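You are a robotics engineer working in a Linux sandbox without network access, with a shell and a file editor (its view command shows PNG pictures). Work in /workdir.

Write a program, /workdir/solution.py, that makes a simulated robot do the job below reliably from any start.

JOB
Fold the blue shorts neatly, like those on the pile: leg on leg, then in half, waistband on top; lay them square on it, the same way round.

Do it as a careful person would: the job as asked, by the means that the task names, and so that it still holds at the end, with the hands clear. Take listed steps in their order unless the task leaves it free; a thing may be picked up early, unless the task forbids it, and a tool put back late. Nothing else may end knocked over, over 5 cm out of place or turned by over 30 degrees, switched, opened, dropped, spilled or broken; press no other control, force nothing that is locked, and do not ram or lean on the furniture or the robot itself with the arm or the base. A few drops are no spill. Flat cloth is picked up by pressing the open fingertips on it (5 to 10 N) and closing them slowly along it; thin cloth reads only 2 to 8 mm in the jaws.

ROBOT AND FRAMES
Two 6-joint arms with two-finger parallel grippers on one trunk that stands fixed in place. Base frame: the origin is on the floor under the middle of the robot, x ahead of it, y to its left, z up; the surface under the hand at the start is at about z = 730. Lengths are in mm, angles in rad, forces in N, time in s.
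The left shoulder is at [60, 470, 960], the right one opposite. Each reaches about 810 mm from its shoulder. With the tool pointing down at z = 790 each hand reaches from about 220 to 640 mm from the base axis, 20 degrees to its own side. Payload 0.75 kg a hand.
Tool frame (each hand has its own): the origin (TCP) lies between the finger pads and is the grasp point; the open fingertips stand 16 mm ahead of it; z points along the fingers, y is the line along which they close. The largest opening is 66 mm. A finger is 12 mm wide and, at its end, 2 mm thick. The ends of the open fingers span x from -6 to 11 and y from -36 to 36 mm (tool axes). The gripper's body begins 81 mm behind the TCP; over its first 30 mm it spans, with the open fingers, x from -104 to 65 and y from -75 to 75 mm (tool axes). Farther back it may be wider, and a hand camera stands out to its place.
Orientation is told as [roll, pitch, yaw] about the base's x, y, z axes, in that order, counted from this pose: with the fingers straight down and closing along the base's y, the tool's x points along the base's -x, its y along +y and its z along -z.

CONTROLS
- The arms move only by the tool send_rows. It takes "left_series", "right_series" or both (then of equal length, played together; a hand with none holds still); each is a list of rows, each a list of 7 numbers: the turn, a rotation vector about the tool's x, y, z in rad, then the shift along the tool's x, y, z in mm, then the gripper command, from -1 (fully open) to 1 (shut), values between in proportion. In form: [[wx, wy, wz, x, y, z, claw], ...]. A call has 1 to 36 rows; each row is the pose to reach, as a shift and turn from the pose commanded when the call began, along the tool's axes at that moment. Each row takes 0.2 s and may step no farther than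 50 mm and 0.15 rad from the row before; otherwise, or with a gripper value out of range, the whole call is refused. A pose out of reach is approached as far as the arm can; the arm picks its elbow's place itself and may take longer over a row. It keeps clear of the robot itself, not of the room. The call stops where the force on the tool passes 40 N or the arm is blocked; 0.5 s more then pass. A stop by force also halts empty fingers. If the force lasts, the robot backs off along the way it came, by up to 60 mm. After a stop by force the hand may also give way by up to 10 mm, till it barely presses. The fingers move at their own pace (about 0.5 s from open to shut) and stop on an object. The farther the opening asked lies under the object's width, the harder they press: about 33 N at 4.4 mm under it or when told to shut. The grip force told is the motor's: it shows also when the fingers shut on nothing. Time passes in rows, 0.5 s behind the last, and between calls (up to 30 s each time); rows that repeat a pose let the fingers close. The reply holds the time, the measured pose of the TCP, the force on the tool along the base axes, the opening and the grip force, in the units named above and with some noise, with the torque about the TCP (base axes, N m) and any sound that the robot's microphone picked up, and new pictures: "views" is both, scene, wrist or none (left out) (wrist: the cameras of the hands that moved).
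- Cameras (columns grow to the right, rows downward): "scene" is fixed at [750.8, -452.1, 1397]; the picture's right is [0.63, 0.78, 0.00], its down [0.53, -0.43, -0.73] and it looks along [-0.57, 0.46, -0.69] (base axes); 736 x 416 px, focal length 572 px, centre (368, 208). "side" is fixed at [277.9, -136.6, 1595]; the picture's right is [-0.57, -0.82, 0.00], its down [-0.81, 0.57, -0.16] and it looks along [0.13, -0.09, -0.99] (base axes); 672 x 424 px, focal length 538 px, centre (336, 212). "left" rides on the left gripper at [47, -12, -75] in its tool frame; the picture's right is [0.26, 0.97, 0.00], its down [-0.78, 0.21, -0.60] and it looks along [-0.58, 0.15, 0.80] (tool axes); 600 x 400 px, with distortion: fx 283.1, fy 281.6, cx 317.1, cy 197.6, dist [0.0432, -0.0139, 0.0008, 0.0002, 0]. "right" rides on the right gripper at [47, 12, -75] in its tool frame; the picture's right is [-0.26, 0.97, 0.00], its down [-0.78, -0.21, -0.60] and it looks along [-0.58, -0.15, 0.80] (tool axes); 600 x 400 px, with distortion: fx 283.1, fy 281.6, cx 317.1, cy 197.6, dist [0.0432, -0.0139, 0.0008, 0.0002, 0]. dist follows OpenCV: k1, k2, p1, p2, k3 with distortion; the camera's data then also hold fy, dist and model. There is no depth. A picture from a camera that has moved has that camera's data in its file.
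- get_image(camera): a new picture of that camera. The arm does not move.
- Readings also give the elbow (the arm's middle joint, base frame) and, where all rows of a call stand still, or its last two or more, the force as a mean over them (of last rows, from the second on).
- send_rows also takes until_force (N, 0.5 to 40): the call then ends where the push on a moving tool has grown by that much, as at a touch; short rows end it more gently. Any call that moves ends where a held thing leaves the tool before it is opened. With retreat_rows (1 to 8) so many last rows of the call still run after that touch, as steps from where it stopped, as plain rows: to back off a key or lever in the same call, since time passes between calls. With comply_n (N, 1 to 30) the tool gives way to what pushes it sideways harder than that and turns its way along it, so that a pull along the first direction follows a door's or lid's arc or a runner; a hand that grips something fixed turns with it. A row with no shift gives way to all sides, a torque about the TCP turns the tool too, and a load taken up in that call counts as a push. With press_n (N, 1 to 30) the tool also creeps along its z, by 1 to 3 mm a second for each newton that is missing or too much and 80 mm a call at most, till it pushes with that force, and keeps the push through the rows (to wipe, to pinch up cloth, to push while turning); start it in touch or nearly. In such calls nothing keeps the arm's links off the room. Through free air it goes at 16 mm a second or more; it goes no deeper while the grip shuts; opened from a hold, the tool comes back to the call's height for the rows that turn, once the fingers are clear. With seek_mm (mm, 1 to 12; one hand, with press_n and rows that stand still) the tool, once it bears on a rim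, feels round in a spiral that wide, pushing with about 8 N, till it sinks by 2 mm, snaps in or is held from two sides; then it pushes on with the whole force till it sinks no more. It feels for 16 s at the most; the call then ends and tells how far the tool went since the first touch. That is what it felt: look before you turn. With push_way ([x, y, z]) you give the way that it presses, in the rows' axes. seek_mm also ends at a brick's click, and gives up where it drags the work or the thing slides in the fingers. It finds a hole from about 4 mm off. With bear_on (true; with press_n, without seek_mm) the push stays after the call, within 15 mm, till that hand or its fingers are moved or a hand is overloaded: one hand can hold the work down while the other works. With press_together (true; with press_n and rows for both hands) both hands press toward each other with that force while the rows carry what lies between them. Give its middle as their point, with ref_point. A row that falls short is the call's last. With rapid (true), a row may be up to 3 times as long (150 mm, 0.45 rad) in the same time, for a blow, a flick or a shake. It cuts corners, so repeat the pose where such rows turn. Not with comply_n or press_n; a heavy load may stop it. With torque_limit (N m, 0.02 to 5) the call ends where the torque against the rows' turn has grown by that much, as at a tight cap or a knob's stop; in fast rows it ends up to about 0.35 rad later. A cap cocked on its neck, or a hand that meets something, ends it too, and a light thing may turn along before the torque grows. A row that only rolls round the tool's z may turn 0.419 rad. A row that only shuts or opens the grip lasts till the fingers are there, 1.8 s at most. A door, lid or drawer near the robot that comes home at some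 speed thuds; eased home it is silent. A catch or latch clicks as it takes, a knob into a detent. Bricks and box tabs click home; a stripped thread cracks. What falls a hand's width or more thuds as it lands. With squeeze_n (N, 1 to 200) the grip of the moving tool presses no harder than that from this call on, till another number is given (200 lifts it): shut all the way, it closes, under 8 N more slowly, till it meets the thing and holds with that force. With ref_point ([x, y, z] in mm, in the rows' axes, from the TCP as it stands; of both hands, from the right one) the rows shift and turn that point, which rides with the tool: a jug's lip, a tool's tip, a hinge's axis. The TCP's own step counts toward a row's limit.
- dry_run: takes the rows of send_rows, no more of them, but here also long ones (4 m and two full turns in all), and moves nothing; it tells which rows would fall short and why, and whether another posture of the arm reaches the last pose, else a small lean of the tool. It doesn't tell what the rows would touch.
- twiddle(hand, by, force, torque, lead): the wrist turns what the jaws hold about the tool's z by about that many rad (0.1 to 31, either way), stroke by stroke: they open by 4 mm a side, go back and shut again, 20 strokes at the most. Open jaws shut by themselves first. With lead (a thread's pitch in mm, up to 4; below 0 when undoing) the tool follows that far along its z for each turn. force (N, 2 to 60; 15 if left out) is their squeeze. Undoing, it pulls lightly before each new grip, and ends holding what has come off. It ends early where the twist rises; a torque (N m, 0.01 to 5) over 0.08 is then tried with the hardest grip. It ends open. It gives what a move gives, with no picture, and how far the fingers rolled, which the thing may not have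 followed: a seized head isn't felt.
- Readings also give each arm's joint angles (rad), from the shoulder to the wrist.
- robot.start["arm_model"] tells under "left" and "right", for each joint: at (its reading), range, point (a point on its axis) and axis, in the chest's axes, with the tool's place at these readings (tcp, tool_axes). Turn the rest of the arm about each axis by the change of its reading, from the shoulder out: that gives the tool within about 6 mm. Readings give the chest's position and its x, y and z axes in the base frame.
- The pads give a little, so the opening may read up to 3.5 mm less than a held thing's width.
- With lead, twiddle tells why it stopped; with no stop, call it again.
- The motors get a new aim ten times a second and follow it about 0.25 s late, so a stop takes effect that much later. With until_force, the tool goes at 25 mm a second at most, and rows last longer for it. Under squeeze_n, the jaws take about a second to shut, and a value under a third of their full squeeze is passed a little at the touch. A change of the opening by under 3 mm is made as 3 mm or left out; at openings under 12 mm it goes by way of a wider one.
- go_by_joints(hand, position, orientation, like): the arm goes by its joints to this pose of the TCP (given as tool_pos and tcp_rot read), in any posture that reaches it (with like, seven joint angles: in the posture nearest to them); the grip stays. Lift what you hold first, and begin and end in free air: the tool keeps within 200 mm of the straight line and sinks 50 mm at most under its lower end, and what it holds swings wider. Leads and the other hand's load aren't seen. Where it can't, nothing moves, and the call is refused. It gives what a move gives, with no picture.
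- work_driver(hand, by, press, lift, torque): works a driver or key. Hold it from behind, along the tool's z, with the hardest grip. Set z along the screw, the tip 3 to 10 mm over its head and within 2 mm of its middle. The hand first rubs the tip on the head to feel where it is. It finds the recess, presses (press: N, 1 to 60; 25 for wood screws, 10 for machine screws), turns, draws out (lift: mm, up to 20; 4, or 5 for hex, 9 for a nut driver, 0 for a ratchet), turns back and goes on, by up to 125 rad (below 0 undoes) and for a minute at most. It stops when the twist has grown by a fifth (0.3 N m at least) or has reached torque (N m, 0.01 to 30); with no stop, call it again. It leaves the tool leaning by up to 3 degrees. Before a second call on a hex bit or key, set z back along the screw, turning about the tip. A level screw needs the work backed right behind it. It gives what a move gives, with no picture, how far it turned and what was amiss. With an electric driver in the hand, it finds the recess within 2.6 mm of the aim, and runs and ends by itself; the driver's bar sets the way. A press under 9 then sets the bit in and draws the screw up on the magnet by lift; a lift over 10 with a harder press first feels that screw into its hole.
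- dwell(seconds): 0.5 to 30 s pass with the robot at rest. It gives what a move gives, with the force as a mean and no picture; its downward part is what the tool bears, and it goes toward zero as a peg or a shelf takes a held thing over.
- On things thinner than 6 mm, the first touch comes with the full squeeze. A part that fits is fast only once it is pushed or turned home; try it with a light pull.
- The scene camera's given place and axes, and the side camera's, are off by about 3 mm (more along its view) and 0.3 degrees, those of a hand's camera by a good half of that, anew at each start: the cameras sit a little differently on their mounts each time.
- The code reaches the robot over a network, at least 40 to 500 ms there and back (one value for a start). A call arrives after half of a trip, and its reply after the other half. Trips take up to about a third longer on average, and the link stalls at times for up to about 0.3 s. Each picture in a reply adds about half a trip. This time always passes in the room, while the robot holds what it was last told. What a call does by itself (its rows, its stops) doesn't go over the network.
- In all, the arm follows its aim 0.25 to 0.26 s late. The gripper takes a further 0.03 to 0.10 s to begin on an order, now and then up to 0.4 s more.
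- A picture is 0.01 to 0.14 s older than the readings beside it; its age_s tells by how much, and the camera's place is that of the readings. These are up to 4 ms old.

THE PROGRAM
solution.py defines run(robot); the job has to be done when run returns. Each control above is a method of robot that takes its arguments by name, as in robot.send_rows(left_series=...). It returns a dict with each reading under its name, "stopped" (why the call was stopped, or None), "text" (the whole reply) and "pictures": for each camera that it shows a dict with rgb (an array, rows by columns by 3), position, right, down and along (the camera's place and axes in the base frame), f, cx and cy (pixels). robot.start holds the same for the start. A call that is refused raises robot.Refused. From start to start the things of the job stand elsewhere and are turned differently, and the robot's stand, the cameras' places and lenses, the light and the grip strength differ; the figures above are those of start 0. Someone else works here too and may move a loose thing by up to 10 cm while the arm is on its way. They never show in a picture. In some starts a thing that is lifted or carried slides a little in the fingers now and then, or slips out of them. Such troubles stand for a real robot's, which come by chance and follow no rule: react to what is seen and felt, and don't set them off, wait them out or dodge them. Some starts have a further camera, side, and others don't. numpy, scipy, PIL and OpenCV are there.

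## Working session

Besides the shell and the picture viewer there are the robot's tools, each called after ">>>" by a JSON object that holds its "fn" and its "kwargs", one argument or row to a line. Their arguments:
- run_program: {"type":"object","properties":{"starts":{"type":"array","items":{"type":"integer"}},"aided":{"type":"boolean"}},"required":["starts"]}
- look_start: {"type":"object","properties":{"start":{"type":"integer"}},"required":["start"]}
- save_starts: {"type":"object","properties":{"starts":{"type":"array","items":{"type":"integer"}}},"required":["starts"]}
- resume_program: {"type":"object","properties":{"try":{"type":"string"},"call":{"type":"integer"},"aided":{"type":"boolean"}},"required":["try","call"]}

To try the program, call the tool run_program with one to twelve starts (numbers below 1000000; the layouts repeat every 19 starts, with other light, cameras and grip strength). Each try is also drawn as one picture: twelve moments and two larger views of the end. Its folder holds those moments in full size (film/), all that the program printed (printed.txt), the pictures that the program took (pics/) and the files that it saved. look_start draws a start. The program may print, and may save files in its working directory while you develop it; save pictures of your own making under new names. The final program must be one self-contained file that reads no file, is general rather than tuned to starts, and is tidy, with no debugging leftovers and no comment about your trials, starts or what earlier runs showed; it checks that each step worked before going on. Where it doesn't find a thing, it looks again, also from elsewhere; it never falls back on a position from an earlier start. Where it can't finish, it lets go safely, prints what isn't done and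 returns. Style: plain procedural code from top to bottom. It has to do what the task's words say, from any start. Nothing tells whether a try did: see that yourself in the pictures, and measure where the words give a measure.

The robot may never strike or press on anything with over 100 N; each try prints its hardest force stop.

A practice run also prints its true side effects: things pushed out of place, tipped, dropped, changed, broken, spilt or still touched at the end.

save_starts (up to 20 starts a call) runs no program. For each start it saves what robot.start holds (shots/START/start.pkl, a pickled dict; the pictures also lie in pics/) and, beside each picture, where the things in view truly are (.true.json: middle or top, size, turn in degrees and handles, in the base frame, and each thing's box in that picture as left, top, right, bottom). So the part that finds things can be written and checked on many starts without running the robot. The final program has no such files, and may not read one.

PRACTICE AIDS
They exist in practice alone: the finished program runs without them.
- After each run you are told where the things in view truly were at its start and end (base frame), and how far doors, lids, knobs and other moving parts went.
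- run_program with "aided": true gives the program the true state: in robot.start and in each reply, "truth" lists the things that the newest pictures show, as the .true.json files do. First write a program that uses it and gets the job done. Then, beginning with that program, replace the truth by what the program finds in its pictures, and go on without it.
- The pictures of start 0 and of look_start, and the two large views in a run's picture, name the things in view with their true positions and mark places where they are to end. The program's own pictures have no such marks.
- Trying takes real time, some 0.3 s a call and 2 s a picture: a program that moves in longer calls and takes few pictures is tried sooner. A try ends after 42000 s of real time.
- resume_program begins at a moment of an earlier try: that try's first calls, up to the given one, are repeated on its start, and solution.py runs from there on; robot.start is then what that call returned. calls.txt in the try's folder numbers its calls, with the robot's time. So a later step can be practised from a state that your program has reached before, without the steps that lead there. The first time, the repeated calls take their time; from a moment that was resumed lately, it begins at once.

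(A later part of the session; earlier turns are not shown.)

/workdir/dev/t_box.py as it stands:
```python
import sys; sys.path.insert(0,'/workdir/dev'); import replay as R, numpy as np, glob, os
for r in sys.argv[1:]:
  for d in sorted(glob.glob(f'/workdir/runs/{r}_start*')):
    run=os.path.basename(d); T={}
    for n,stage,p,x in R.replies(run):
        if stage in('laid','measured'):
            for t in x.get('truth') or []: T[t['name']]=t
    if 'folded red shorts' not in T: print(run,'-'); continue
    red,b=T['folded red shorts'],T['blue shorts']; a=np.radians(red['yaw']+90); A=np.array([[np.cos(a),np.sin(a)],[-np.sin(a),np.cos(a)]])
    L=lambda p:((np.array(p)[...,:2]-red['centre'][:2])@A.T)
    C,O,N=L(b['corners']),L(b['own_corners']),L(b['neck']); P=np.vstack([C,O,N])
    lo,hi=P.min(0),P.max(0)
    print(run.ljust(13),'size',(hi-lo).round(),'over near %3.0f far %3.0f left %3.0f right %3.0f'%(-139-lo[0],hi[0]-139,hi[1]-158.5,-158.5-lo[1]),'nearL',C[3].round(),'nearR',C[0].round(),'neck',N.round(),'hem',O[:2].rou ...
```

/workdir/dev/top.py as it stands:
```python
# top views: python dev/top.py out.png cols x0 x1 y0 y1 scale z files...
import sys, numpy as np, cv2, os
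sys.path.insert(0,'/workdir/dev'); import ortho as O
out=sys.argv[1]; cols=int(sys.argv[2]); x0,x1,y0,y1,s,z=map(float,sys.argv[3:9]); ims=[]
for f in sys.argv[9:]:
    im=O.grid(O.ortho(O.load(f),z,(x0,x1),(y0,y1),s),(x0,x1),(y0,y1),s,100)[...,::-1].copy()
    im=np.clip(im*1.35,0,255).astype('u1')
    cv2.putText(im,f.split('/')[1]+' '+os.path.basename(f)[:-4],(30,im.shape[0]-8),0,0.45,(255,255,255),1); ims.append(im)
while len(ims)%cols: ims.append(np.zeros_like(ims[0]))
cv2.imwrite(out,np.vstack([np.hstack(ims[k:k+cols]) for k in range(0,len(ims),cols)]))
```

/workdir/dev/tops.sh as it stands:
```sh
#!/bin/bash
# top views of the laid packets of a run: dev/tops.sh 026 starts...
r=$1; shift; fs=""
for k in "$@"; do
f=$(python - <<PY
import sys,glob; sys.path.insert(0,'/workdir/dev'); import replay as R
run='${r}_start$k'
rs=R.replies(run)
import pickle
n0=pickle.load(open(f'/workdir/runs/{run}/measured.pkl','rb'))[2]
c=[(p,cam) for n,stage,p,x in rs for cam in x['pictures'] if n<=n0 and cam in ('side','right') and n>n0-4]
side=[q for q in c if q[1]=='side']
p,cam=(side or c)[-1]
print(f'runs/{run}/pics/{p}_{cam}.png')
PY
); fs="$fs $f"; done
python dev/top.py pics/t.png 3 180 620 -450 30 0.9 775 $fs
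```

```bash
cd /workdir; dev/tops.sh 040 209 223 221 210 214 216 218 219 220 226 222 211; python dev/t_box.py 040; for k in 209 223 221 210 214 216 218 219 220 226 222 211; do echo "== $k"; grep -E "^(calibrate|PUSHED|OVER|PRINT|TIPS|SEEN HALVED|SEEN BACK|LEFTB)" runs/040_start$k/log.txt | cut -c1-170 | sed 's/\(LEFTBEHIND [^ ]*\).*/\1/'; done
```

```text
040_start209  size [275. 307.] over near -13 far  10 left  -4 right  -6 nearL [146. 154.] nearR [-116.  147.] neck [144. 154.] hem [[56.0, -148.0], [81.0, -153.0]] waist [[146.0, -42.0], [149.0, -30.0]] top 800.0 mid [-4. 16.]
040_start210  size [268. 307.] over near  -5 far  -5 left  -6 right  -4 nearL [-134.  143.] nearR [-134. -126.] neck [134. 152.] hem [[37.0, -154.0], [61.0, -153.0]] waist [[132.0, -39.0], [129.0, -36.0]] top 794.0 mid [-20.  17.]
040_start211  size [279. 319.] over near  -5 far   5 left  -0 right   3 nearL [-104.  158.] nearR [-134. -114.] neck [144. 145.] hem [[55.0, -161.0], [81.0, -152.0]] waist [[134.0, -51.0], [140.0, -41.0]] top 794.0 mid [-1. 15.]
040_start214  size [299. 330.] over near  23 far  -2 left  37 right -25 nearL [-124.  196.] nearR [-162.  -78.] neck [136. 163.] hem [[15.0, -134.0], [34.0, -123.0]] waist [[111.0, -17.0], [114.0, -31.0]] top 790.0 mid [-28.  52.]
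040_start216  size [273. 305.] over near  -6 far   1 left   1 right -13 nearL [-133.  148.] nearR [-130. -125.] neck [140. 159.] hem [[41.0, -146.0], [86.0, -130.0]] waist [[136.0, -29.0], [137.0, -33.0]] top 794.0 mid [-14.  26.]
040_start218  size [268. 305.] over near -11 far   0 left  -7 right  -5 nearL [139. 151.] nearR [-120.  148.] neck [139. 151.] hem [[43.0, -154.0], [82.0, -151.0]] waist [[135.0, -39.0], [137.0, -41.0]] top 792.0 mid [-9. 17.]
040_start219  size [289. 312.] over near  -2 far  13 left -13 right   8 nearL [152. 141.] nearR [-117.  145.] neck [152. 141.] hem [[30.0, -167.0], [61.0, -164.0]] waist [[144.0, -47.0], [143.0, -50.0]] top 793.0 mid [-7. 12.]
040_start220  size [260. 335.] over near -21 far   2 left  17 right   1 nearL [131. 175.] nearR [-110.  143.] neck [133. 161.] hem [[56.0, -160.0], [126.0, -55.0]] waist [[122.0, 60.0], [141.0, -35.0]] top 811.0 mid [22. 53.]
040_start221  size [286. 296.] over near   2 far   6 left -10 right -11 nearL [-137.  149.] nearR [-141. -116.] neck [145. 143.] hem [[31.0, -145.0], [77.0, -148.0]] waist [[138.0, -51.0], [133.0, -46.0]] top 796.0 mid [-13.  19.]
040_start222  size [272. 327.] over near  -4 far  -1 left  -3 right  13 nearL [-107.  154.] nearR [-135. -118.] neck [136. 156.] hem [[37.0, -156.0], [56.0, -171.0]] waist [[129.0, -30.0], [138.0, -38.0]] top 802.0 mid [-10.  18.]
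040_start223  size [272. 309.] over near -10 far   4 left   2 right  -9 nearL [-129.  150.] nearR [-124. -123.] neck [139. 160.] hem [[48.0, -149.0], [88.0, -132.0]] waist [[140.0, -31.0], [143.0, -29.0]] top 796.0 mid [-12.  25.]
040_start226  size [269. 304.] over near  -3 far  -6 left  -1 right -12 nearL [-126.  150.] nearR [-136. -107.] neck [131. 158.] hem [[55.0, -144.0], [78.0, -146.0]] waist [[128.0, -33.0], [133.0, -26.0]] top 797.0 mid [-13.  23.]
== 209
calibrate [ 243.8 -112.2    0.1] 0.6
SEEN HALVED [ 383.6 -301.8   91.9] corners [[3.0, -303.0], [4.0, -312.0], [470.0, -198.0], [483.0, -190.0]]
SEEN BACK [231.  283.2   1.5] corners [[-13.0, -305.0], [-11.0, -313.0], [464.0, -202.0], [469.0, -197.0]]
PUSHED from [ 349.1 -459.5    2.8] goal [255.  -66.4   4.3] got [245.4 -73.   10.5]
LEFTBEHIND -0.89
TIPS {'left': array([233.9, -51.4]), 'right': array([ 244.1, -237.6])} [3.8, 7.4]
OVER [('near', -2), ('far', 4), ('left', -10), ('right', -8)]
OVER [('near', -3), ('far', 7), ('left', -4), ('right', -2)]
PUSHED from [249.3 -74.7  10.5] goal [ 349.1 -459.5    2.8] got [ 350.1 -468.     3.3]
== 223
calibrate [262.2 -46.1  -2.5] 0.6
SEEN HALVED [ 381.2 -286.8   91. ] corners [[0.0, -312.0], [2.0, -315.0], [462.0, -197.0], [478.0, -191.0]]
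SEEN BACK [229.3 283.4   0.9] corners [[-2.0, -320.0], [1.0, -323.0], [468.0, -199.0], [476.0, -199.0]]
PUSHED from [ 336.2 -441.6   -7.5] goal [255.  -66.4   3.7] got [249.2 -70.1   8.8]
LEFTBEHIND -0.96
TIPS {'left': array([233.6, -49.4]), 'right': array([ 242.2, -239. ])} [7.0, 8.9]
OVER [('near', 2), ('far', 3), ('left', -1), ('right', -7)]
PUSHED from [253.3 -71.8   8.8] goal [ 336.2 -441.6   -7.5] got [ 337.6 -443.4   -6.9]
== 221
calibrate [243.3 -60.2  -0.7] 0.56
SEEN HALVED [ 378.9 -288.8   90.6] corners [[9.0, -315.0], [16.0, -316.0], [472.0, -186.0], [483.0, -184.0]]
SEEN BACK [231.4 283.6   2.1] corners [[-8.0, -313.0], [-2.0, -315.0], [462.0, -192.0], [471.0, -192.0]]
PUSHED from [ 314.6 -419.2   -1.4] goal [255.  -65.8   4.9] got [238.4 -70.9   8.2]
LEFTBEHIND -0.61
TIPS {'left': array([232.2, -52.1]), 'right': array([ 239.5, -242.1])} [4.4, 7.0]
OVER [('near', 7), ('far', 12), ('left', -2), ('right', -9)]
PUSHED from [236.7 -77.2   8.2] goal [ 314.6 -419.2   -1.4] got [ 316.4 -427.2   -2.8]
== 210
calibrate [185.2  80.8  -0.4] 0.62
SEEN HALVED [ 383.2 -273.3   89.6] corners [[12.0, -317.0], [17.0, -319.0], [473.0, -186.0], [484.0, -184.0]]
SEEN BACK [239.8 283.4   1.4] corners [[-5.0, -318.0], [-1.0, -319.0], [462.0, -185.0], [469.0, -184.0]]
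PUSHED from [ 224.5 -295.5   -3. ] goal [234.  -66.3   4.3] got [224.3 -66.5   5.8]
LEFTBEHIND -0.78
TIPS {'left': array([235.2, -46.4]), 'right': array([ 239.8, -233.3])} [3.5, 7.5]
OVER [('near', 9), ('far', 2), ('left', -9), ('right', 1)]
PRINT Pushing the pile was cut short: a move ended early (stopped in row 3 (right hand): the force on the tool passed its limit at 45 N (the readings are from after the s
PRINT Pushing the pile was cut short: a move ended early (stopped in row 2 (right hand): the force on the tool passed its limit at 48 N (the readings are from after the s
PUSHED from [227.2 -67.2   5.8] goal [ 224.5 -295.5   -3. ] got [ 229.4 -312.7   -2.1]
== 214
calibrate [211.7  55.7  -0.5] 0.53
SEEN HALVED [ 378.6 -284.2   90.3] corners [[8.0, -316.0], [13.0, -315.0], [473.0, -194.0], [483.0, -192.0]]
SEEN BACK [234.5 277.8   0.7] corners [[-2.0, -311.0], [3.0, -311.0], [465.0, -184.0], [473.0, -182.0]]
PUSHED from [ 246.9 -393.6   -1.1] goal [234.  -72.1   3.6] got [228.2 -71.4   5.2]
LEFTBEHIND -0.75
TIPS {'left': array([233.3, -41.2]), 'right': array([ 244.3, -232.5])} [3.7, 3.1]
OVER [('near', 22), ('far', 3), ('left', 29), ('right', -24)]
PRINT The shorts don't lie neatly folded on the pile: their left edge is 29 mm off the pile's
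PUSHED from [228.1 -71.6   5.2] goal [ 246.9 -393.6   -1.1] got [ 252.4 -403.8    0.1]
== 216
calibrate [185.2 -57.6   0.3] 0.78
SEEN HALVED [ 389.4 -283.5   91.3] corners [[4.0, -333.0], [0.0, -321.0], [463.0, -197.0], [477.0, -195.0]]
SEEN BACK [232.5 283.5   0.5] corners [[10.0, -332.0], [7.0, -322.0], [475.0, -197.0], [484.0, -199.0]]
PUSHED from [ 293.3 -386.4   -8.1] goal [255.  -66.4   3.3] got [241.1 -65.1   6.3]
LEFTBEHIND -0.91
TIPS {'left': array([233.9, -50.7]), 'right': array([ 241.8, -242.8])} [8.2, 9.0]
OVER [('near', 8), ('far', 0), ('left', 4), ('right', -14)]
PUSHED from [248.3 -68.8   6.3] goal [ 293.3 -386.4   -8.1] got [ 290.2 -393.6   -7.8]
== 218
calibrate [201.2  40.1  -0.1] 0.58
SEEN HALVED [ 375.3 -254.1   90.2] corners [[3.0, -300.0], [5.0, -306.0], [465.0, -183.0], [479.0, -180.0]]
SEEN BACK [232.1 278.3   1.9] corners [[-10.0, -312.0], [-8.0, -316.0], [454.0, -192.0], [464.0, -191.0]]
PUSHED from [ 268.9 -304.5    1.9] goal [253.9 -71.1   4.8] got [251.7 -76.7   6.3]
LEFTBEHIND -0.65
TIPS {'left': array([235.5, -43.9]), 'right': array([ 241.5, -235.1])} [4.2, 6.6]
OVER [('near', 3), ('far', -2), ('left', -7), ('right', 7)]
PUSHED from [255.5 -78.1   6.3] goal [ 268.9 -304.5    1.9] got [ 273.3 -303.     0.1]
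== 219
calibrate [188.7  41.9  -0.2] 0.43
SEEN HALVED [ 394.8 -272.2   92.1] corners [[3.0, -319.0], [10.0, -318.0], [464.0, -195.0], [480.0, -193.0]]
SEEN BACK [231.7 272.3   1.7] corners [[2.0, -313.0], [9.0, -314.0], [471.0, -188.0], [482.0, -188.0]]
PUSHED from [ 225.  -340.     7.4] goal [234.  -77.2   4.6] got [229.7 -71.9   5.4]
LEFTBEHIND -0.75
TIPS {'left': array([234.5, -43.5]), 'right': array([ 242. , -232.4])} [7.3, 8.0]
OVER [('near', 4), ('far', 14), ('left', -15), ('right', 6)]
PUSHED from [233.6 -72.4   5.4] goal [ 225.  -340.     7.4] got [ 228.2 -341.1    6. ]
== 220
calibrate [192.6 -11.5  -0.2] 0.55
SEEN HALVED [ 389.6 -291.9   91.1] corners [[11.0, -326.0], [11.0, -315.0], [471.0, -187.0], [481.0, -188.0]]
SEEN BACK [227.7 275.8   1.4] corners [[2.0, -319.0], [2.0, -309.0], [469.0, -185.0], [473.0, -188.0]]
PUSHED from [ 277.3 -375.4    6.9] goal [255.  -73.9   4.2] got [244.4 -70.2   5.3]
LEFTBEHIND -0.7
TIPS {'left': array([232.4, -40.9]), 'right': array([ 241.8, -232.6])} [7.0, 8.4]
OVER [('near', -6), ('far', 15), ('left', 21), ('right', 7)]
PRINT The shorts don't lie neatly folded on the pile: their width is 29 mm off the pile's
PUSHED from [240.9 -60.1   5.3] goal [ 277.3 -375.4    6.9] got [ 278.7 -382.2    6.4]
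== 226
calibrate [194.3  38.7  -0.3] 0.56
SEEN HALVED [ 375.  -274.3   89.3] corners [[9.0, -316.0], [13.0, -319.0], [468.0, -188.0], [484.0, -185.0]]
SEEN BACK [227.4 279.8   3. ] corners [[-4.0, -317.0], [-1.0, -319.0], [463.0, -195.0], [474.0, -195.0]]
PUSHED from [ 250.1 -339.5   -3. ] goal [235.1 -69.2   5.8] got [224.1 -67.4   7.9]
LEFTBEHIND -0.8
TIPS {'left': array([234.7, -50.1]), 'right': array([ 239. , -240.9])} [4.2, 7.3]
OVER [('near', 8), ('far', -10), ('left', -2), ('right', -8)]
PUSHED from [236.  -67.7   7.9] goal [ 250.1 -339.5   -3. ] got [ 261.2 -348.2   -0.4]
== 222
calibrate [ 188.8 -110.5    0.5] 0.65
SEEN HALVED [ 377.  -306.5   89.5] corners [[-3.0, -306.0], [1.0, -312.0], [461.0, -198.0], [476.0, -197.0]]
SEEN BACK [231.7 280.7   1.3] corners [[-1.0, -312.0], [3.0, -317.0], [470.0, -197.0], [480.0, -200.0]]
PUSHED from [ 278.9 -445.9   -7.5] goal [255.  -69.    4.1] got [263.7 -59.7   3.4]
LEFTBEHIND -0.71
TIPS {'left': array([236.3, -45.4]), 'right': array([ 241.5, -235.9])} [3.8, 6.1]
OVER [('near', 3), ('far', -2), ('left', 1), ('right', 9)]
PUSHED from [264.9 -65.    3.4] goal [ 278.9 -445.9   -7.5] got [ 261.8 -453.2   -3.3]
== 211
calibrate [ 193.4 -112.    -0.5] 0.6
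SEEN HALVED [ 376.9 -301.    89.6] corners [[10.0, -317.0], [10.0, -319.0], [464.0, -192.0], [483.0, -187.0]]
SEEN BACK [232.7 274.7   2.1] corners [[-7.0, -307.0], [-7.0, -311.0], [459.0, -191.0], [474.0, -187.0]]
PUSHED from [ 240.1 -483.5   -0.3] goal [234.  -74.7   4.9] got [228.1 -71.4   6.2]
LEFTBEHIND -0.67
TIPS {'left': array([231.8, -35.6]), 'right': array([ 243.8, -241. ])} [8.1, 8.1]
OVER [('near', -7), ('far', 7), ('left', -3), ('right', 2)]
PUSHED from [229.6 -75.1   6.2] goal [ 240.1 -483.5   -0.3] got [ 226.  -496.1    0.7]
```

View /workdir/pics/t.png

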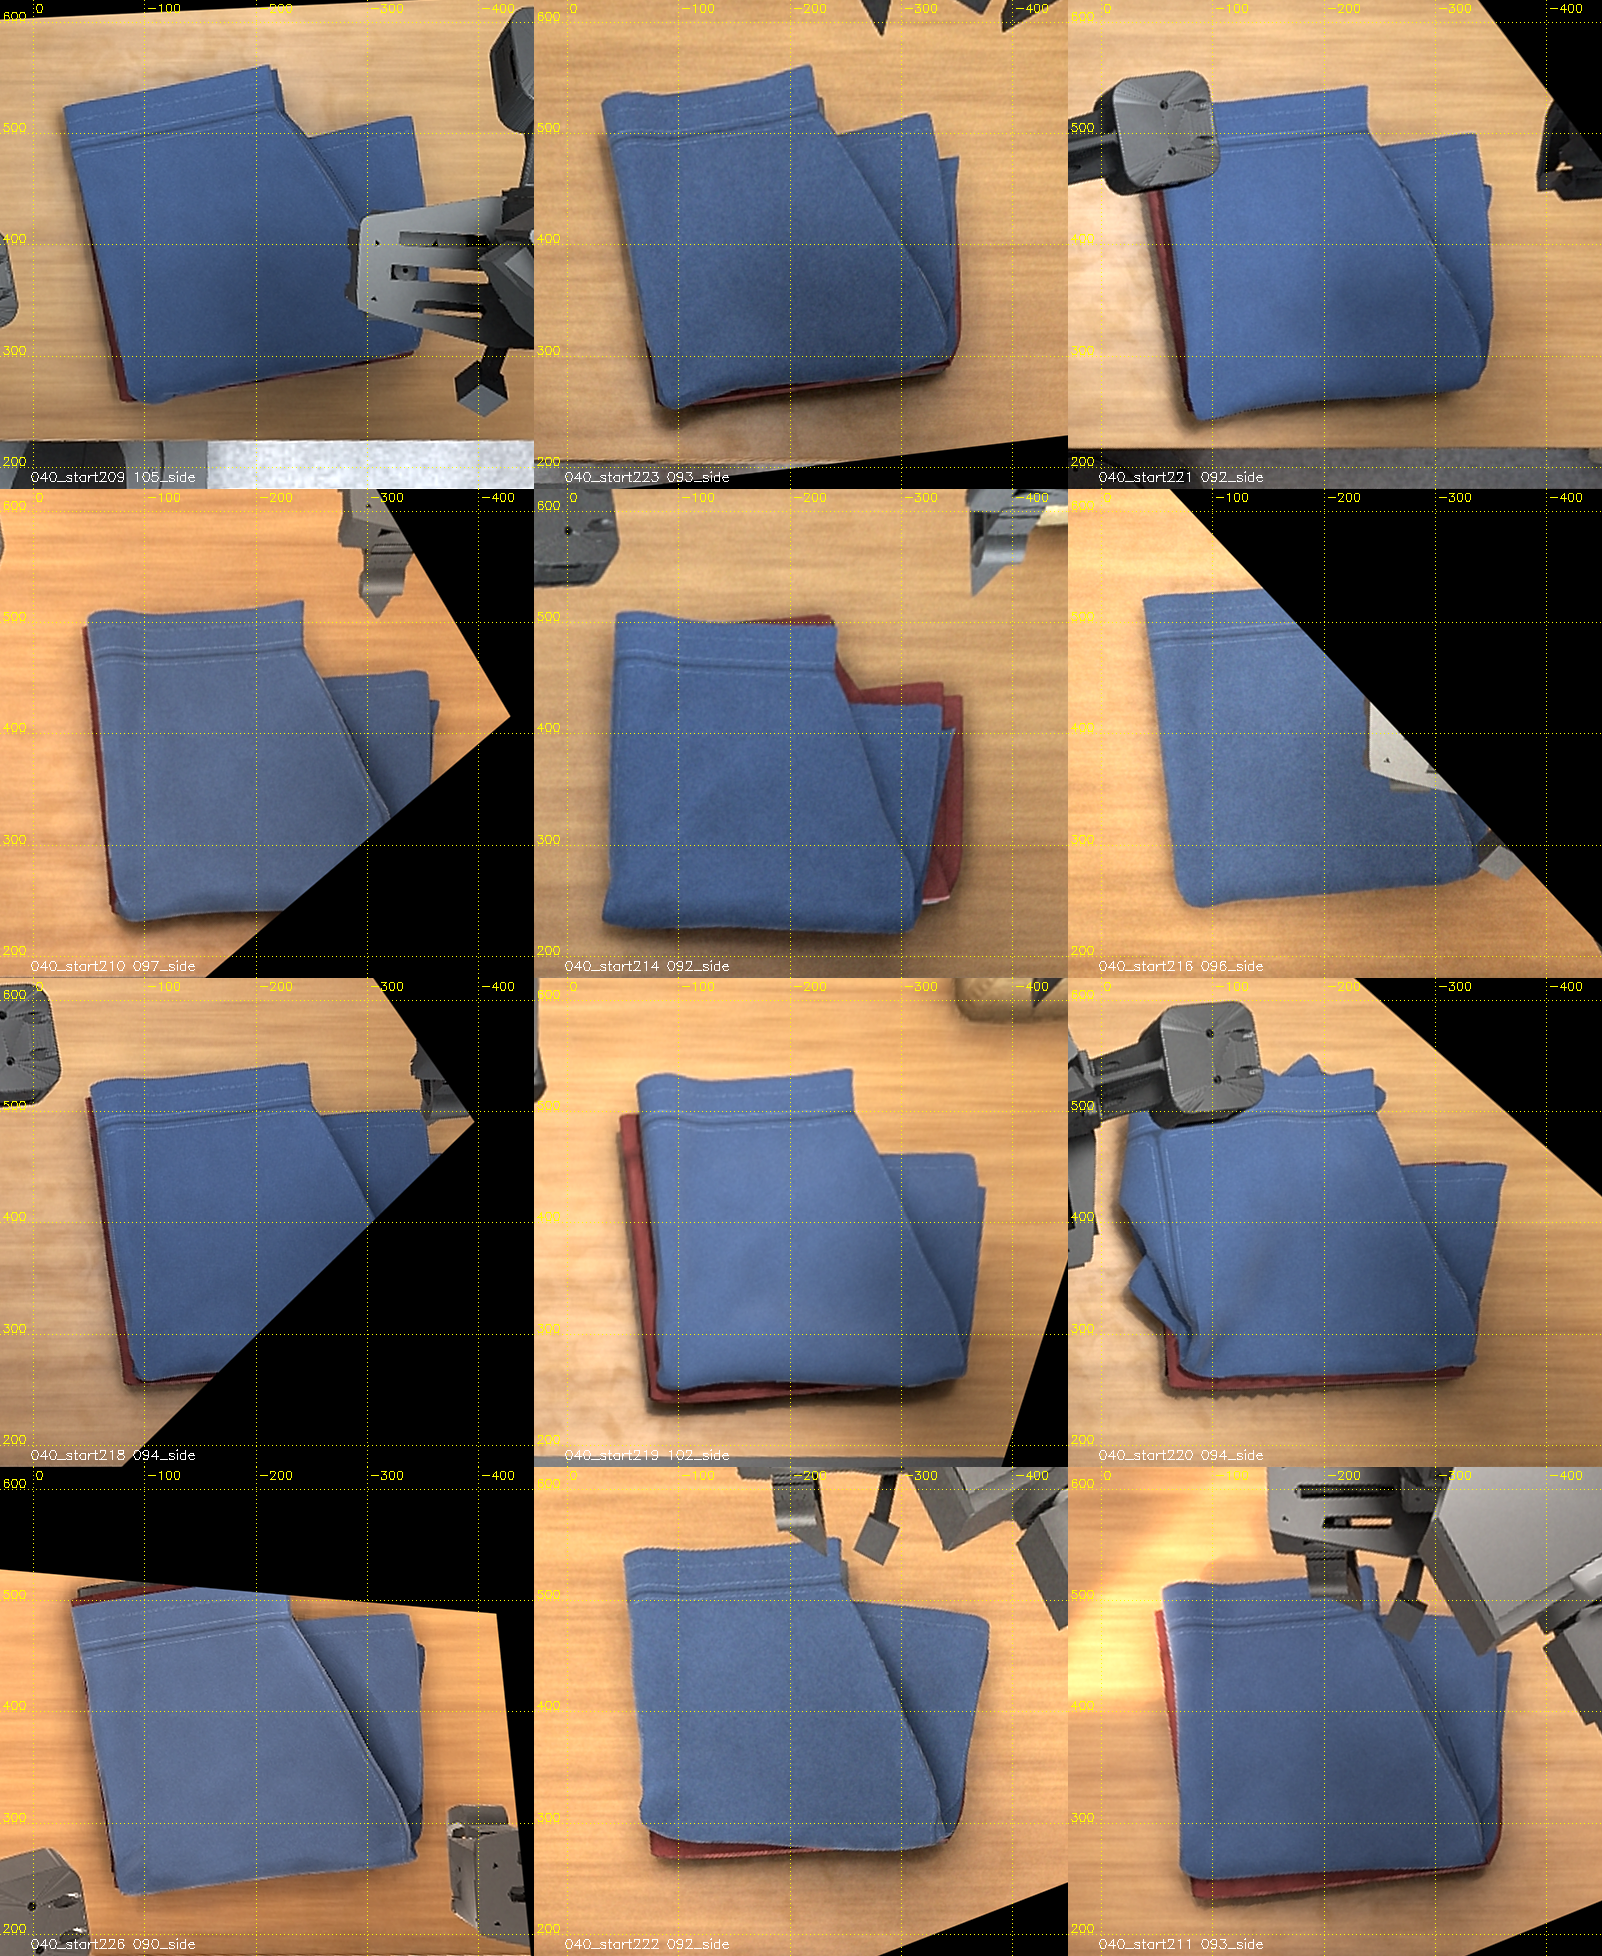

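```bash
cd /workdir; sed -n '/KEEP measured/,$p' runs/040_start210/log.txt | cut -c1-230 | grep -v "T blue" | head -80
```

```text
KEEP measured after call 76
KEEP measured after call 77
[78] return_pile t=184.4 real=3002 | l [ 342  327 1037] d=[ 2 -3 -3] tilt=2 roll=1.2 Fz=1.2 w=65.4/0
[79] shoot<look<locate<locate_top<r t=186.2 real=3008 | r [ 288 -248 1072] d=[-2  3 -8] tilt=2 roll=-1.4 Fz=3.4 w=64.7/0
mismatch blue 0.0 locate
PILE blue [ 373.1 -211. ] 4.8
STEER from [ 381.4 -210.9] 5.8 home [ 354.9 -461.1] -3.0 plan [ 369.5 -361.4] -6.8 [ 355.4 -461.2] -3.1
[81] push_along<push_pile<return_pi t=191.3 real=3022 | r [364 -24 738] d=[ 3 -4 -4] tilt=15 roll=1.2 Fz=2.4 w=64.7/0
[82] settle<push_along<push_pile<re t=193.2 real=3027 | r [354 -21 731] d=[ -7  -1 -11] tilt=15 roll=0.6 Fz=3.1 w=64.4/0
[83] settle<push_along<push_pile<re t=195.2 real=3034 | r [359 -23 731] d=[ -1  -4 -11] tilt=14 roll=0.1 Fz=-1.7 w=64.7/0
[84] settle<push_along<push_pile<re t=197.3 real=3039 | r [362 -20 739] d=[ 1  0 -3] tilt=14 roll=-0.0 Fz=-2.4 w=64.7/0
[85] push_along<push_pile<return_pi t=199.3 real=3070 | r [379 -92 745] d=[-1 10  9] tilt=26 roll=0.1 Fz=1.8 w=64.7/0
      T folded grey [369.0, -252.0, 738.0] -1.0
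      T folded red  [377.0, -256.0, 754.0] -1.0
[86] push_along<push_pile<return_pi t=200.9 real=3102 | r [ 390 -148  746] d=[ 2  5 10] tilt=26 roll=-0.5 Fz=5.4 w=64.7/0
      T folded grey [358.0, -298.0, 738.0] -6.0
      T folded red  [367.0, -311.0, 754.0] -7.0
[87] push_along<push_pile<return_pi t=202.6 real=3130 | r [ 390 -204  747] d=[ 4 -1 11] tilt=28 roll=-0.3 Fz=13.5 w=64.7/0
      T folded red  [359.0, -365.0, 754.0] -9.0
[88] push_along<push_pile<return_pi t=204.4 real=3154 | r [ 387 -169  873] d=[ -6 -10 -23] tilt=30 roll=1.3 Fz=-2.3 w=64.7/0
      T folded grey [359.0, -296.0, 738.0] -6.0
      T folded red  [360.0, -363.0, 754.0] -9.0
STROKE side 1 from [ 381.4 -210.9] 5.8 to [ 369.5 -361.4] -6.8
[89] shoot<look<locate<locate_top<p t=207.8 real=3164 | r [ 283 -403 1073] d=[-7 -2 -7] tilt=1 roll=-0.5 Fz=3.1 w=64.7/0
mismatch blue 0.0 locate
PILE blue [ 352.9 -361.9] -9.0
STEER from [ 361.  -363.8] -8.1 home [ 354.9 -461.1] -3.0 plan [ 354. -422.] -1.9 [ 351.1 -461. ] -2.8
[91] push_along<push_pile<return_pi t=212.7 real=3183 | r [ 384 -181  747] d=[-2 -8  5] tilt=28 roll=-0.0 Fz=15.7 w=64.1/0
[92] settle<push_along<push_pile<re t=214.5 real=3203 | r [ 389 -165  747] d=[2 8 5] tilt=26 roll=-0.3 Fz=17.9 w=64.6/0
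      T folded grey [359.0, -294.0, 738.0] -6.0
      T folded red  [360.0, -362.0, 754.0] -9.0
[93] settle<push_along<push_pile<re t=216.4 real=3213 | r [ 386 -171  747] d=[0 2 5] tilt=27 roll=-0.3 Fz=21.2 w=64.2/0
[94] push_along<push_pile<return_pi t=218.2 real=3231 | r [ 371 -220  747] d=[ 6 15 11] tilt=25 roll=-1.3 Fz=25.0 w=64.2/0
      T folded grey [355.0, -349.0, 738.0] -2.0
      T folded red  [359.0, -412.0, 754.0] -5.0
[95] push_along<push_pile<return_pi t=219.6 real=3253 STOP=stopped in row 3 (right hand): the force on the tool passed its limit at 45 N (the readings are from after the stop); the commanded pose is now the measured one | r [ 369 
      T folded grey [353.0, -362.0, 738.0] -1.0
      T folded red  [359.0, -424.0, 754.0] -4.0
      TEXT stops so far: 1, the hardest at 45 N | stopped in row 3 (right hand): the force on the tool passed its limit at 45 N (the readings are from after the stop); the commanded pose is now the measured one
PRINT Pushing the pile was cut short: a move ended early (stopped in row 3 (right hand): the force on the tool passed its limit at 45 N (the readings are from after the stop); the commanded pose is now the measured one)
[96] push_along<push_pile<return_pi t=221.4 real=3260 | r [ 371 -186  894] d=[ -2  -3 -15] tilt=27 roll=-0.5 Fz=-1.9 w=64.7/0
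STROKE side 1 from [ 361.  -363.8] -8.1 to [ 351.1 -461. ] -2.8
[97] shoot<look<locate<locate_top<p t=224.8 real=3269 | r [ 285 -498 1069] d=[ -5   3 -11] tilt=2 roll=1.5 Fz=-3.8 w=64.7/0
mismatch blue 0.002 locate
PILE blue [ 351.1 -423.2] -3.8
STEER from [ 359.3 -424.4] -2.9 home [ 354.9 -461.1] -3.0 plan [ 357.2 -446.4] -3.1 [ 355.8 -461.2] -3.1
[99] push_along<push_pile<return_pi t=229.9 real=3281 | r [ 369 -229  747] d=[2 3 5] tilt=27 roll=-0.4 Fz=7.8 w=65.0/1
[100] push_along<push_pile<return_pi t=231.7 real=3299 | r [ 367 -254  747] d=[ 4 23 11] tilt=25 roll=-1.7 Fz=17.1 w=64.7/0
      T folded grey [354.0, -386.0, 738.0] 0.0
      T folded red  [361.0, -449.0, 754.0] -3.0
[101] push_along<push_pile<return_pi t=233.6 real=3321 | r [ 367 -283  747] d=[ 4  9 11] tilt=27 roll=-0.7 Fz=30.2 w=64.7/0
      T folded grey [354.0, -414.0, 738.0] 0.0
      T folded red  [361.0, -478.0, 754.0] -3.0
[102] push_along<push_pile<return_pi t=234.8 real=3328 STOP=stopped in row 2 (right hand): the force on the tool passed its limit at 48 N (the readings are from after the stop); the commanded pose is now the measured one | r [ 366
      TEXT stops so far: 2, the hardest at 48 N | stopped in row 2 (right hand): the force on the tool passed its limit at 48 N (the readings are from after the stop); the commanded pose is now the measured one
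PRINT Pushing the pile was cut short: a move ended early (stopped in row 2 (right hand): the force on the tool passed its limit at 48 N (the readings are from after the stop); the commanded pose is now the measured one)
[103] push_along<push_pile<return_pi t=236.6 real=3332 | r [ 368 -241  894] d=[ -2  -3 -14] tilt=28 roll=0.2 Fz=-3.4 w=64.7/0
STROKE side 1 from [ 359.3 -424.4] -2.9 to [ 355.8 -461.2] -3.1
[104] shoot<look<locate<locate_top<p t=240.0 real=3340 | r [ 287 -498 1070] d=[ -3   3 -10] tilt=2 roll=1.4 Fz=-3.7 w=64.7/0
mismatch blue 0.0 locate
PILE blue [ 354.2 -475.1] -3.0
PUSHED from [227.2 -67.2   5.8] goal [ 224.5 -295.5   -3. ] got [ 229.4 -312.7   -2.1]
```

```bash
cd /workdir; for k in 214 220; do echo == $k; sed -n '/KEEP fetched/,/KEEP measured/p' runs/040_start$k/log.txt | cut -c1-230 | sed 's/\(LEFTBEHIND [^ ]*\).*/\1/'; done
```

```text
== 214
KEEP fetched after call 55
[56] hover<pinch<lift_fold_line<lay t=147.2 real=1788 | l [464 268 761] d=[2 1 3] tilt=5 roll=-5.0 Fz=3.1 w=45.9/0 | r [472  13 760] d=[3 0 2] tilt=35 roll=4.5 Fz=2.7 w=45.0/0
offset left [-2.  -8.1]
offset right [-0.6 12.7]
[57] settle<pinch<lift_fold_line<la t=149.6 real=1808 | l [462 259 757] d=[ 0  1 -1] tilt=5 roll=-4.9 Fz=2.4 w=45.9/0 | r [468  25 760] d=[-1  0  2] tilt=36 roll=4.6 Fz=3.5 w=45.0/0
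[58] touch<pinch<lift_fold_line<lay t=151.6 real=1922 | l [464 259 735] d=[ 1  0 -4] tilt=5 roll=-4.9 Fz=12.5 w=46.2/1 | r [473  31 737] d=[4 6 9] tilt=36 roll=5.2 Fz=9.4 w=45.0/0
      T blue shorts [[237, -32, 746], [241, -33, 732], [702, 100, 733], [710, 102, 748]] neck [696 290 742] top 756.0
[59] shut<pinch<lift_fold_line<lay_ t=153.5 real=2047 | l [468 240 737] d=[ 6  2 -2] tilt=5 roll=-5.2 Fz=11.5 w=6.8/7 | r [482  48 738] d=[13  3 10] tilt=37 roll=5.8 Fz=11.4 w=3.1/33
      T blue shorts [[255, -33, 745], [257, -33, 732], [701, 100, 734], [709, 102, 749]] neck [698 291 740] top 761.0
[60] has_both_legs<lift_fold_line<l t=155.6 real=2164 | r [483  66 754] d=[  1  -2 -18] tilt=27 roll=19.8 Fz=-1.5 w=3.1/33
      T blue shorts [[268, -34, 745], [267, -32, 732], [701, 100, 734], [709, 102, 749]] neck [698 291 740] top 775.0
LEFTBEHIND -0.75
[61] lift_fold_line<lay_on_pile t=158.1 real=2296 | l [461 241 846] d=[ -8   1 -24] tilt=3 roll=0.5 Fz=-5.6 w=3.7/33 | r [481  49 841] d=[ -1   1 -29] tilt=22 roll=16.7 Fz=-4.5 w=3.1/32
      T blue shorts [[317, -42, 742], [308, -38, 732], [665, 105, 734], [671, 109, 749]] neck [658 297 738] top 872.0
TIPS {'left': array([233.3, -41.2]), 'right': array([ 244.3, -232.5])} [3.7, 3.1]
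KEEP held after call 61
mismatch red 0.0 lay_on_pile
[62] lay_on_pile t=160.7 real=2416 | l [ 463  238 1015] d=[ -5  -2 -22] tilt=3 roll=0.4 Fz=-4.1 w=3.7/33 | r [ 487   55 1006] d=[  5   6 -30] tilt=37 roll=26.1 Fz=-4.6 w=3.1/33
      T blue shorts [[448, -4, 809], [465, 7, 792], [516, 138, 763], [538, 105, 789]] neck [542 290 815] top 1040.0
[63] lead<lay_on_pile t=164.4 real=2552 | l [ 519  -86 1012] d=[-7  2 -2] tilt=50 roll=-35.7 Fz=0.4 w=3.7/33 | r [ 551 -280 1020] d=[1 7 6] tilt=2 roll=1.4 Fz=-5.8 w=2.8/33
      T blue shorts [[534, -361, 845], [551, -355, 827], [542, -212, 771], [574, -227, 798]] neck [552 -42 802] top 1048.0
[64] lead<lay_on_pile t=166.1 real=2611 | l [518 -88 934] d=[ 2  1 -3] tilt=44 roll=-33.0 Fz=-1.0 w=3.7/34 | r [ 540 -289  923] d=[  0  -1 -14] tilt=2 roll=-0.5 Fz=0.3 w=2.8/33
      T blue shorts [[524, -345, 743], [549, -329, 731], [569, -191, 731], [597, -210, 738]] neck [535 -27 734] top 953.0
[65] lead<lay_on_pile t=169.2 real=2725 | l [ 296 -113  808] d=[ 5 -3 -2] tilt=11 roll=-10.8 Fz=0.0 w=3.7/33 | r [ 316 -308  823] d=[ 1  0 13] tilt=2 roll=0.3 Fz=1.1 w=2.8/33
      T blue shorts [[448, -364, 764], [471, -356, 760], [533, -236, 760], [540, -254, 774]] neck [521 -58 781] top 852.0
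[66] lead<lay_on_pile t=170.7 real=2789 | l [ 277 -114  781] d=[ 4 -3  3] tilt=10 roll=-9.5 Fz=3.2 w=3.7/33 | r [ 302 -310  785] d=[5 0 7] tilt=1 roll=0.3 Fz=3.1 w=2.8/33
      T blue shorts [[445, -365, 765], [466, -358, 764], [525, -236, 763], [530, -251, 779]] neck [506 -56 785] top 815.0
[67] lead<lay_on_pile t=172.0 real=2850 | l [ 274 -112  779] d=[ 1 -1  1] tilt=9 roll=-8.9 Fz=3.2 w=3.7/33 | r [ 298 -310  780] d=[0 0 2] tilt=0 roll=-0.2 Fz=2.7 w=2.8/33
      T blue shorts [[442, -366, 765], [463, -359, 766], [522, -236, 764], [526, -251, 779]] neck [504 -56 784] top 810.0
[68] release<lay_on_pile t=174.5 real=2967 | l [257 -54 833] d=[-12   8 -30] tilt=6 roll=-5.9 Fz=-3.5 w=55.8/0 | r [ 293 -361  853] d=[ -9  -1 -10] tilt=2 roll=-1.1 Fz=-4.3 w=55.8/0
      T blue shorts [[408, -349, 770], [427, -337, 768], [493, -225, 764], [496, -240, 775]] neck [504 -45 783] top 791.0
KEEP laid after call 68
[69] shoot<look<measure<measure<spr t=177.9 real=2982 | l [ 369   60 1023] d=[-12  -1 -22] tilt=10 roll=5.3 Fz=-2.7 w=66.0/0 | r [ 278 -267 1077] d=[-7 -1 -3] tilt=15 roll=-9.8 Fz=-4.0 w=64.8/0
[70] shoot<look<measure<measure<spr t=180.2 real=2988 | r [ 381 -266 1079] d=[-10   0  -1] tilt=1 roll=-0.4 Fz=-2.8 w=64.8/0
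BENEATH [-0.1 -0.3  0. ]
OVER [('near', 22), ('far', 3), ('left', 29), ('right', -24)]
SEEN PACKET [228.1 -71.6   5.2] corners [[154.0, -293.0], [174.0, -282.0], [250.0, -177.0], [251.0, -192.0]]
NECK [[277.   1.]]
KEEP measured after call 71
== 220
KEEP fetched after call 57
[58] hover<pinch<lift_fold_line<lay t=137.3 real=1704 | l [455 267 762] d=[-1  0  4] tilt=5 roll=-5.4 Fz=2.5 w=45.0/0 | r [470  20 766] d=[5 7 8] tilt=34 roll=4.6 Fz=2.6 w=46.0/0
offset left [-3.3 -8. ]
offset right [-9.7 10.2]
[59] settle<pinch<lift_fold_line<la t=139.5 real=1712 | l [456 261 758] d=[1 1 0] tilt=5 roll=-4.7 Fz=2.2 w=45.0/0 | r [467  23 759] d=[ 2 -2  1] tilt=32 roll=4.7 Fz=2.4 w=46.0/0
[60] settle<pinch<lift_fold_line<la t=141.2 real=1718 | r [463  25 760] d=[-2  0  2] tilt=33 roll=5.2 Fz=1.0 w=46.0/0
[61] touch<pinch<lift_fold_line<lay t=143.1 real=1857 | l [457 259 732] d=[ 1  0 -7] tilt=5 roll=-4.9 Fz=13.1 w=45.2/1 | r [466  30 736] d=[2 5 7] tilt=34 roll=5.5 Fz=9.9 w=46.0/0
[62] shut<pinch<lift_fold_line<lay_ t=144.8 real=2003 | l [461 240 734] d=[ 5  2 -5] tilt=5 roll=-5.2 Fz=10.4 w=8.8/29 | r [475  49 737] d=[11  3  8] tilt=34 roll=6.1 Fz=10.2 w=8.8/21
      T blue shorts [[250, -42, 740], [248, -31, 732], [701, 103, 734], [705, 100, 751]] neck [696 292 744] top 758.0
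[63] has_both_legs<lift_fold_line<l t=146.6 real=2123 | r [473  65 749] d=[ -1  -4 -23] tilt=25 roll=18.8 Fz=-2.6 w=8.4/20
      T blue shorts [[261, -42, 741], [255, -30, 732], [701, 103, 734], [705, 100, 750]] neck [695 292 744] top 776.0
LEFTBEHIND -0.7
[64] lift_fold_line<lay_on_pile t=148.8 real=2236 | l [456 240 851] d=[ -5   0 -19] tilt=2 roll=1.1 Fz=-5.8 w=7.0/24 | r [473  48 837] d=[ -2  -1 -33] tilt=22 roll=16.2 Fz=-3.8 w=8.4/20
      T blue shorts [[309, -47, 739], [301, -35, 732], [668, 112, 734], [670, 109, 749]] neck [648 301 739] top 867.0
TIPS {'left': array([232.4, -40.9]), 'right': array([ 241.8, -232.6])} [7.0, 8.4]
KEEP held after call 64
mismatch red 0.0 lay_on_pile
[65] lay_on_pile t=150.9 real=2306 | l [ 462  238 1018] d=[  1  -3 -20] tilt=2 roll=1.1 Fz=-5.4 w=7.0/25 | r [ 482   54 1006] d=[  7   5 -32] tilt=35 roll=25.0 Fz=-4.3 w=8.2/19
      T blue shorts [[434, 4, 812], [480, 1, 794], [506, 113, 775], [539, 105, 791]] neck [526 284 812] top 1034.0
[66] lead<lay_on_pile t=154.4 real=2415 | l [ 534  -94 1010] d=[-8 -7 -4] tilt=55 roll=-38.6 Fz=0.8 w=6.8/24 | r [ 563 -284 1018] d=[-1  2  4] tilt=3 roll=1.0 Fz=-3.4 w=8.0/19
      T blue shorts [[501, -336, 838], [536, -268, 754], [516, -175, 763], [626, -232, 793]] neck [563 -49 788] top 1045.0
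[67] lead<lay_on_pile t=156.1 real=2466 | l [530 -87 938] d=[-1  1  1] tilt=46 roll=-33.7 Fz=0.1 w=6.8/24 | r [ 554 -288  919] d=[  0  -1 -18] tilt=2 roll=-0.4 Fz=-3.8 w=8.0/19
      T blue shorts [[524, -344, 738], [537, -269, 754], [515, -172, 765], [619, -208, 731]] neck [532 -37 735] top 950.0
[68] lead<lay_on_pile t=159.0 real=2576 | l [ 316 -100  806] d=[10  8 -4] tilt=12 roll=-11.2 Fz=0.4 w=6.8/24 | r [ 338 -309  827] d=[ 8 -1 17] tilt=2 roll=1.1 Fz=0.4 w=8.0/19
      T blue shorts [[483, -363, 758], [534, -266, 758], [507, -161, 764], [560, -239, 785]] neck [531 -47 779] top 853.0
[69] lead<lay_on_pile t=160.3 real=2639 | l [ 294 -108  779] d=[5 2 1] tilt=10 roll=-9.7 Fz=3.7 w=6.8/24 | r [ 312 -308  789] d=[ 1  2 11] tilt=1 roll=0.3 Fz=3.0 w=8.0/18
      T blue shorts [[471, -368, 762], [532, -260, 762], [512, -148, 764], [543, -237, 792]] neck [512 -47 802] top 815.0
[70] lead<lay_on_pile t=161.5 real=2686 | l [ 289 -110  777] d=[ 0  0 -1] tilt=10 roll=-9.7 Fz=2.3 w=6.8/24 | r [ 310 -309  779] d=[-2  0  1] tilt=0 roll=-0.1 Fz=2.8 w=8.0/19
      T blue shorts [[471, -368, 763], [530, -258, 764], [514, -143, 764], [541, -235, 792]] neck [506 -45 805] top 813.0
[71] release<lay_on_pile t=163.8 real=2777 | l [273 -60 836] d=[-11   0 -27] tilt=8 roll=-7.5 Fz=-3.3 w=55.6/0 | r [ 309 -363  851] d=[ -7  -4 -12] tilt=2 roll=-0.9 Fz=-4.9 w=56.0/0
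      T blue shorts [[454, -364, 763], [519, -256, 763], [508, -141, 763], [533, -236, 789]] neck [514 -40 795] top 811.0
      T folded red  [390.0, -208.0, 754.0] 3.0
      T folded grey [382.0, -219.0, 738.0] 1.0
KEEP laid after call 71
[72] shoot<look<measure<measure<spr t=167.1 real=2795 | l [ 387   55 1026] d=[-11  -8 -19] tilt=10 roll=4.7 Fz=-2.7 w=64.6/0 | r [ 284 -266 1075] d=[-4 -1 -5] tilt=14 roll=-10.0 Fz=-3.7 w=66.0/0
[73] shoot<look<measure<measure<spr t=169.0 real=2800 | r [ 399 -266 1077] d=[-9  0 -3] tilt=1 roll=-1.2 Fz=-3.9 w=66.0/0
BENEATH [-3.5 10.1  0. ]
OVER [('near', -6), ('far', 15), ('left', 21), ('right', 7)]
SEEN PACKET [240.9 -60.1   5.3] corners [[184.0, -322.0], [259.0, -221.0], [259.0, -105.0], [275.0, -202.0]]
NECK [[274.  -5.]]
KEEP measured after call 74
```

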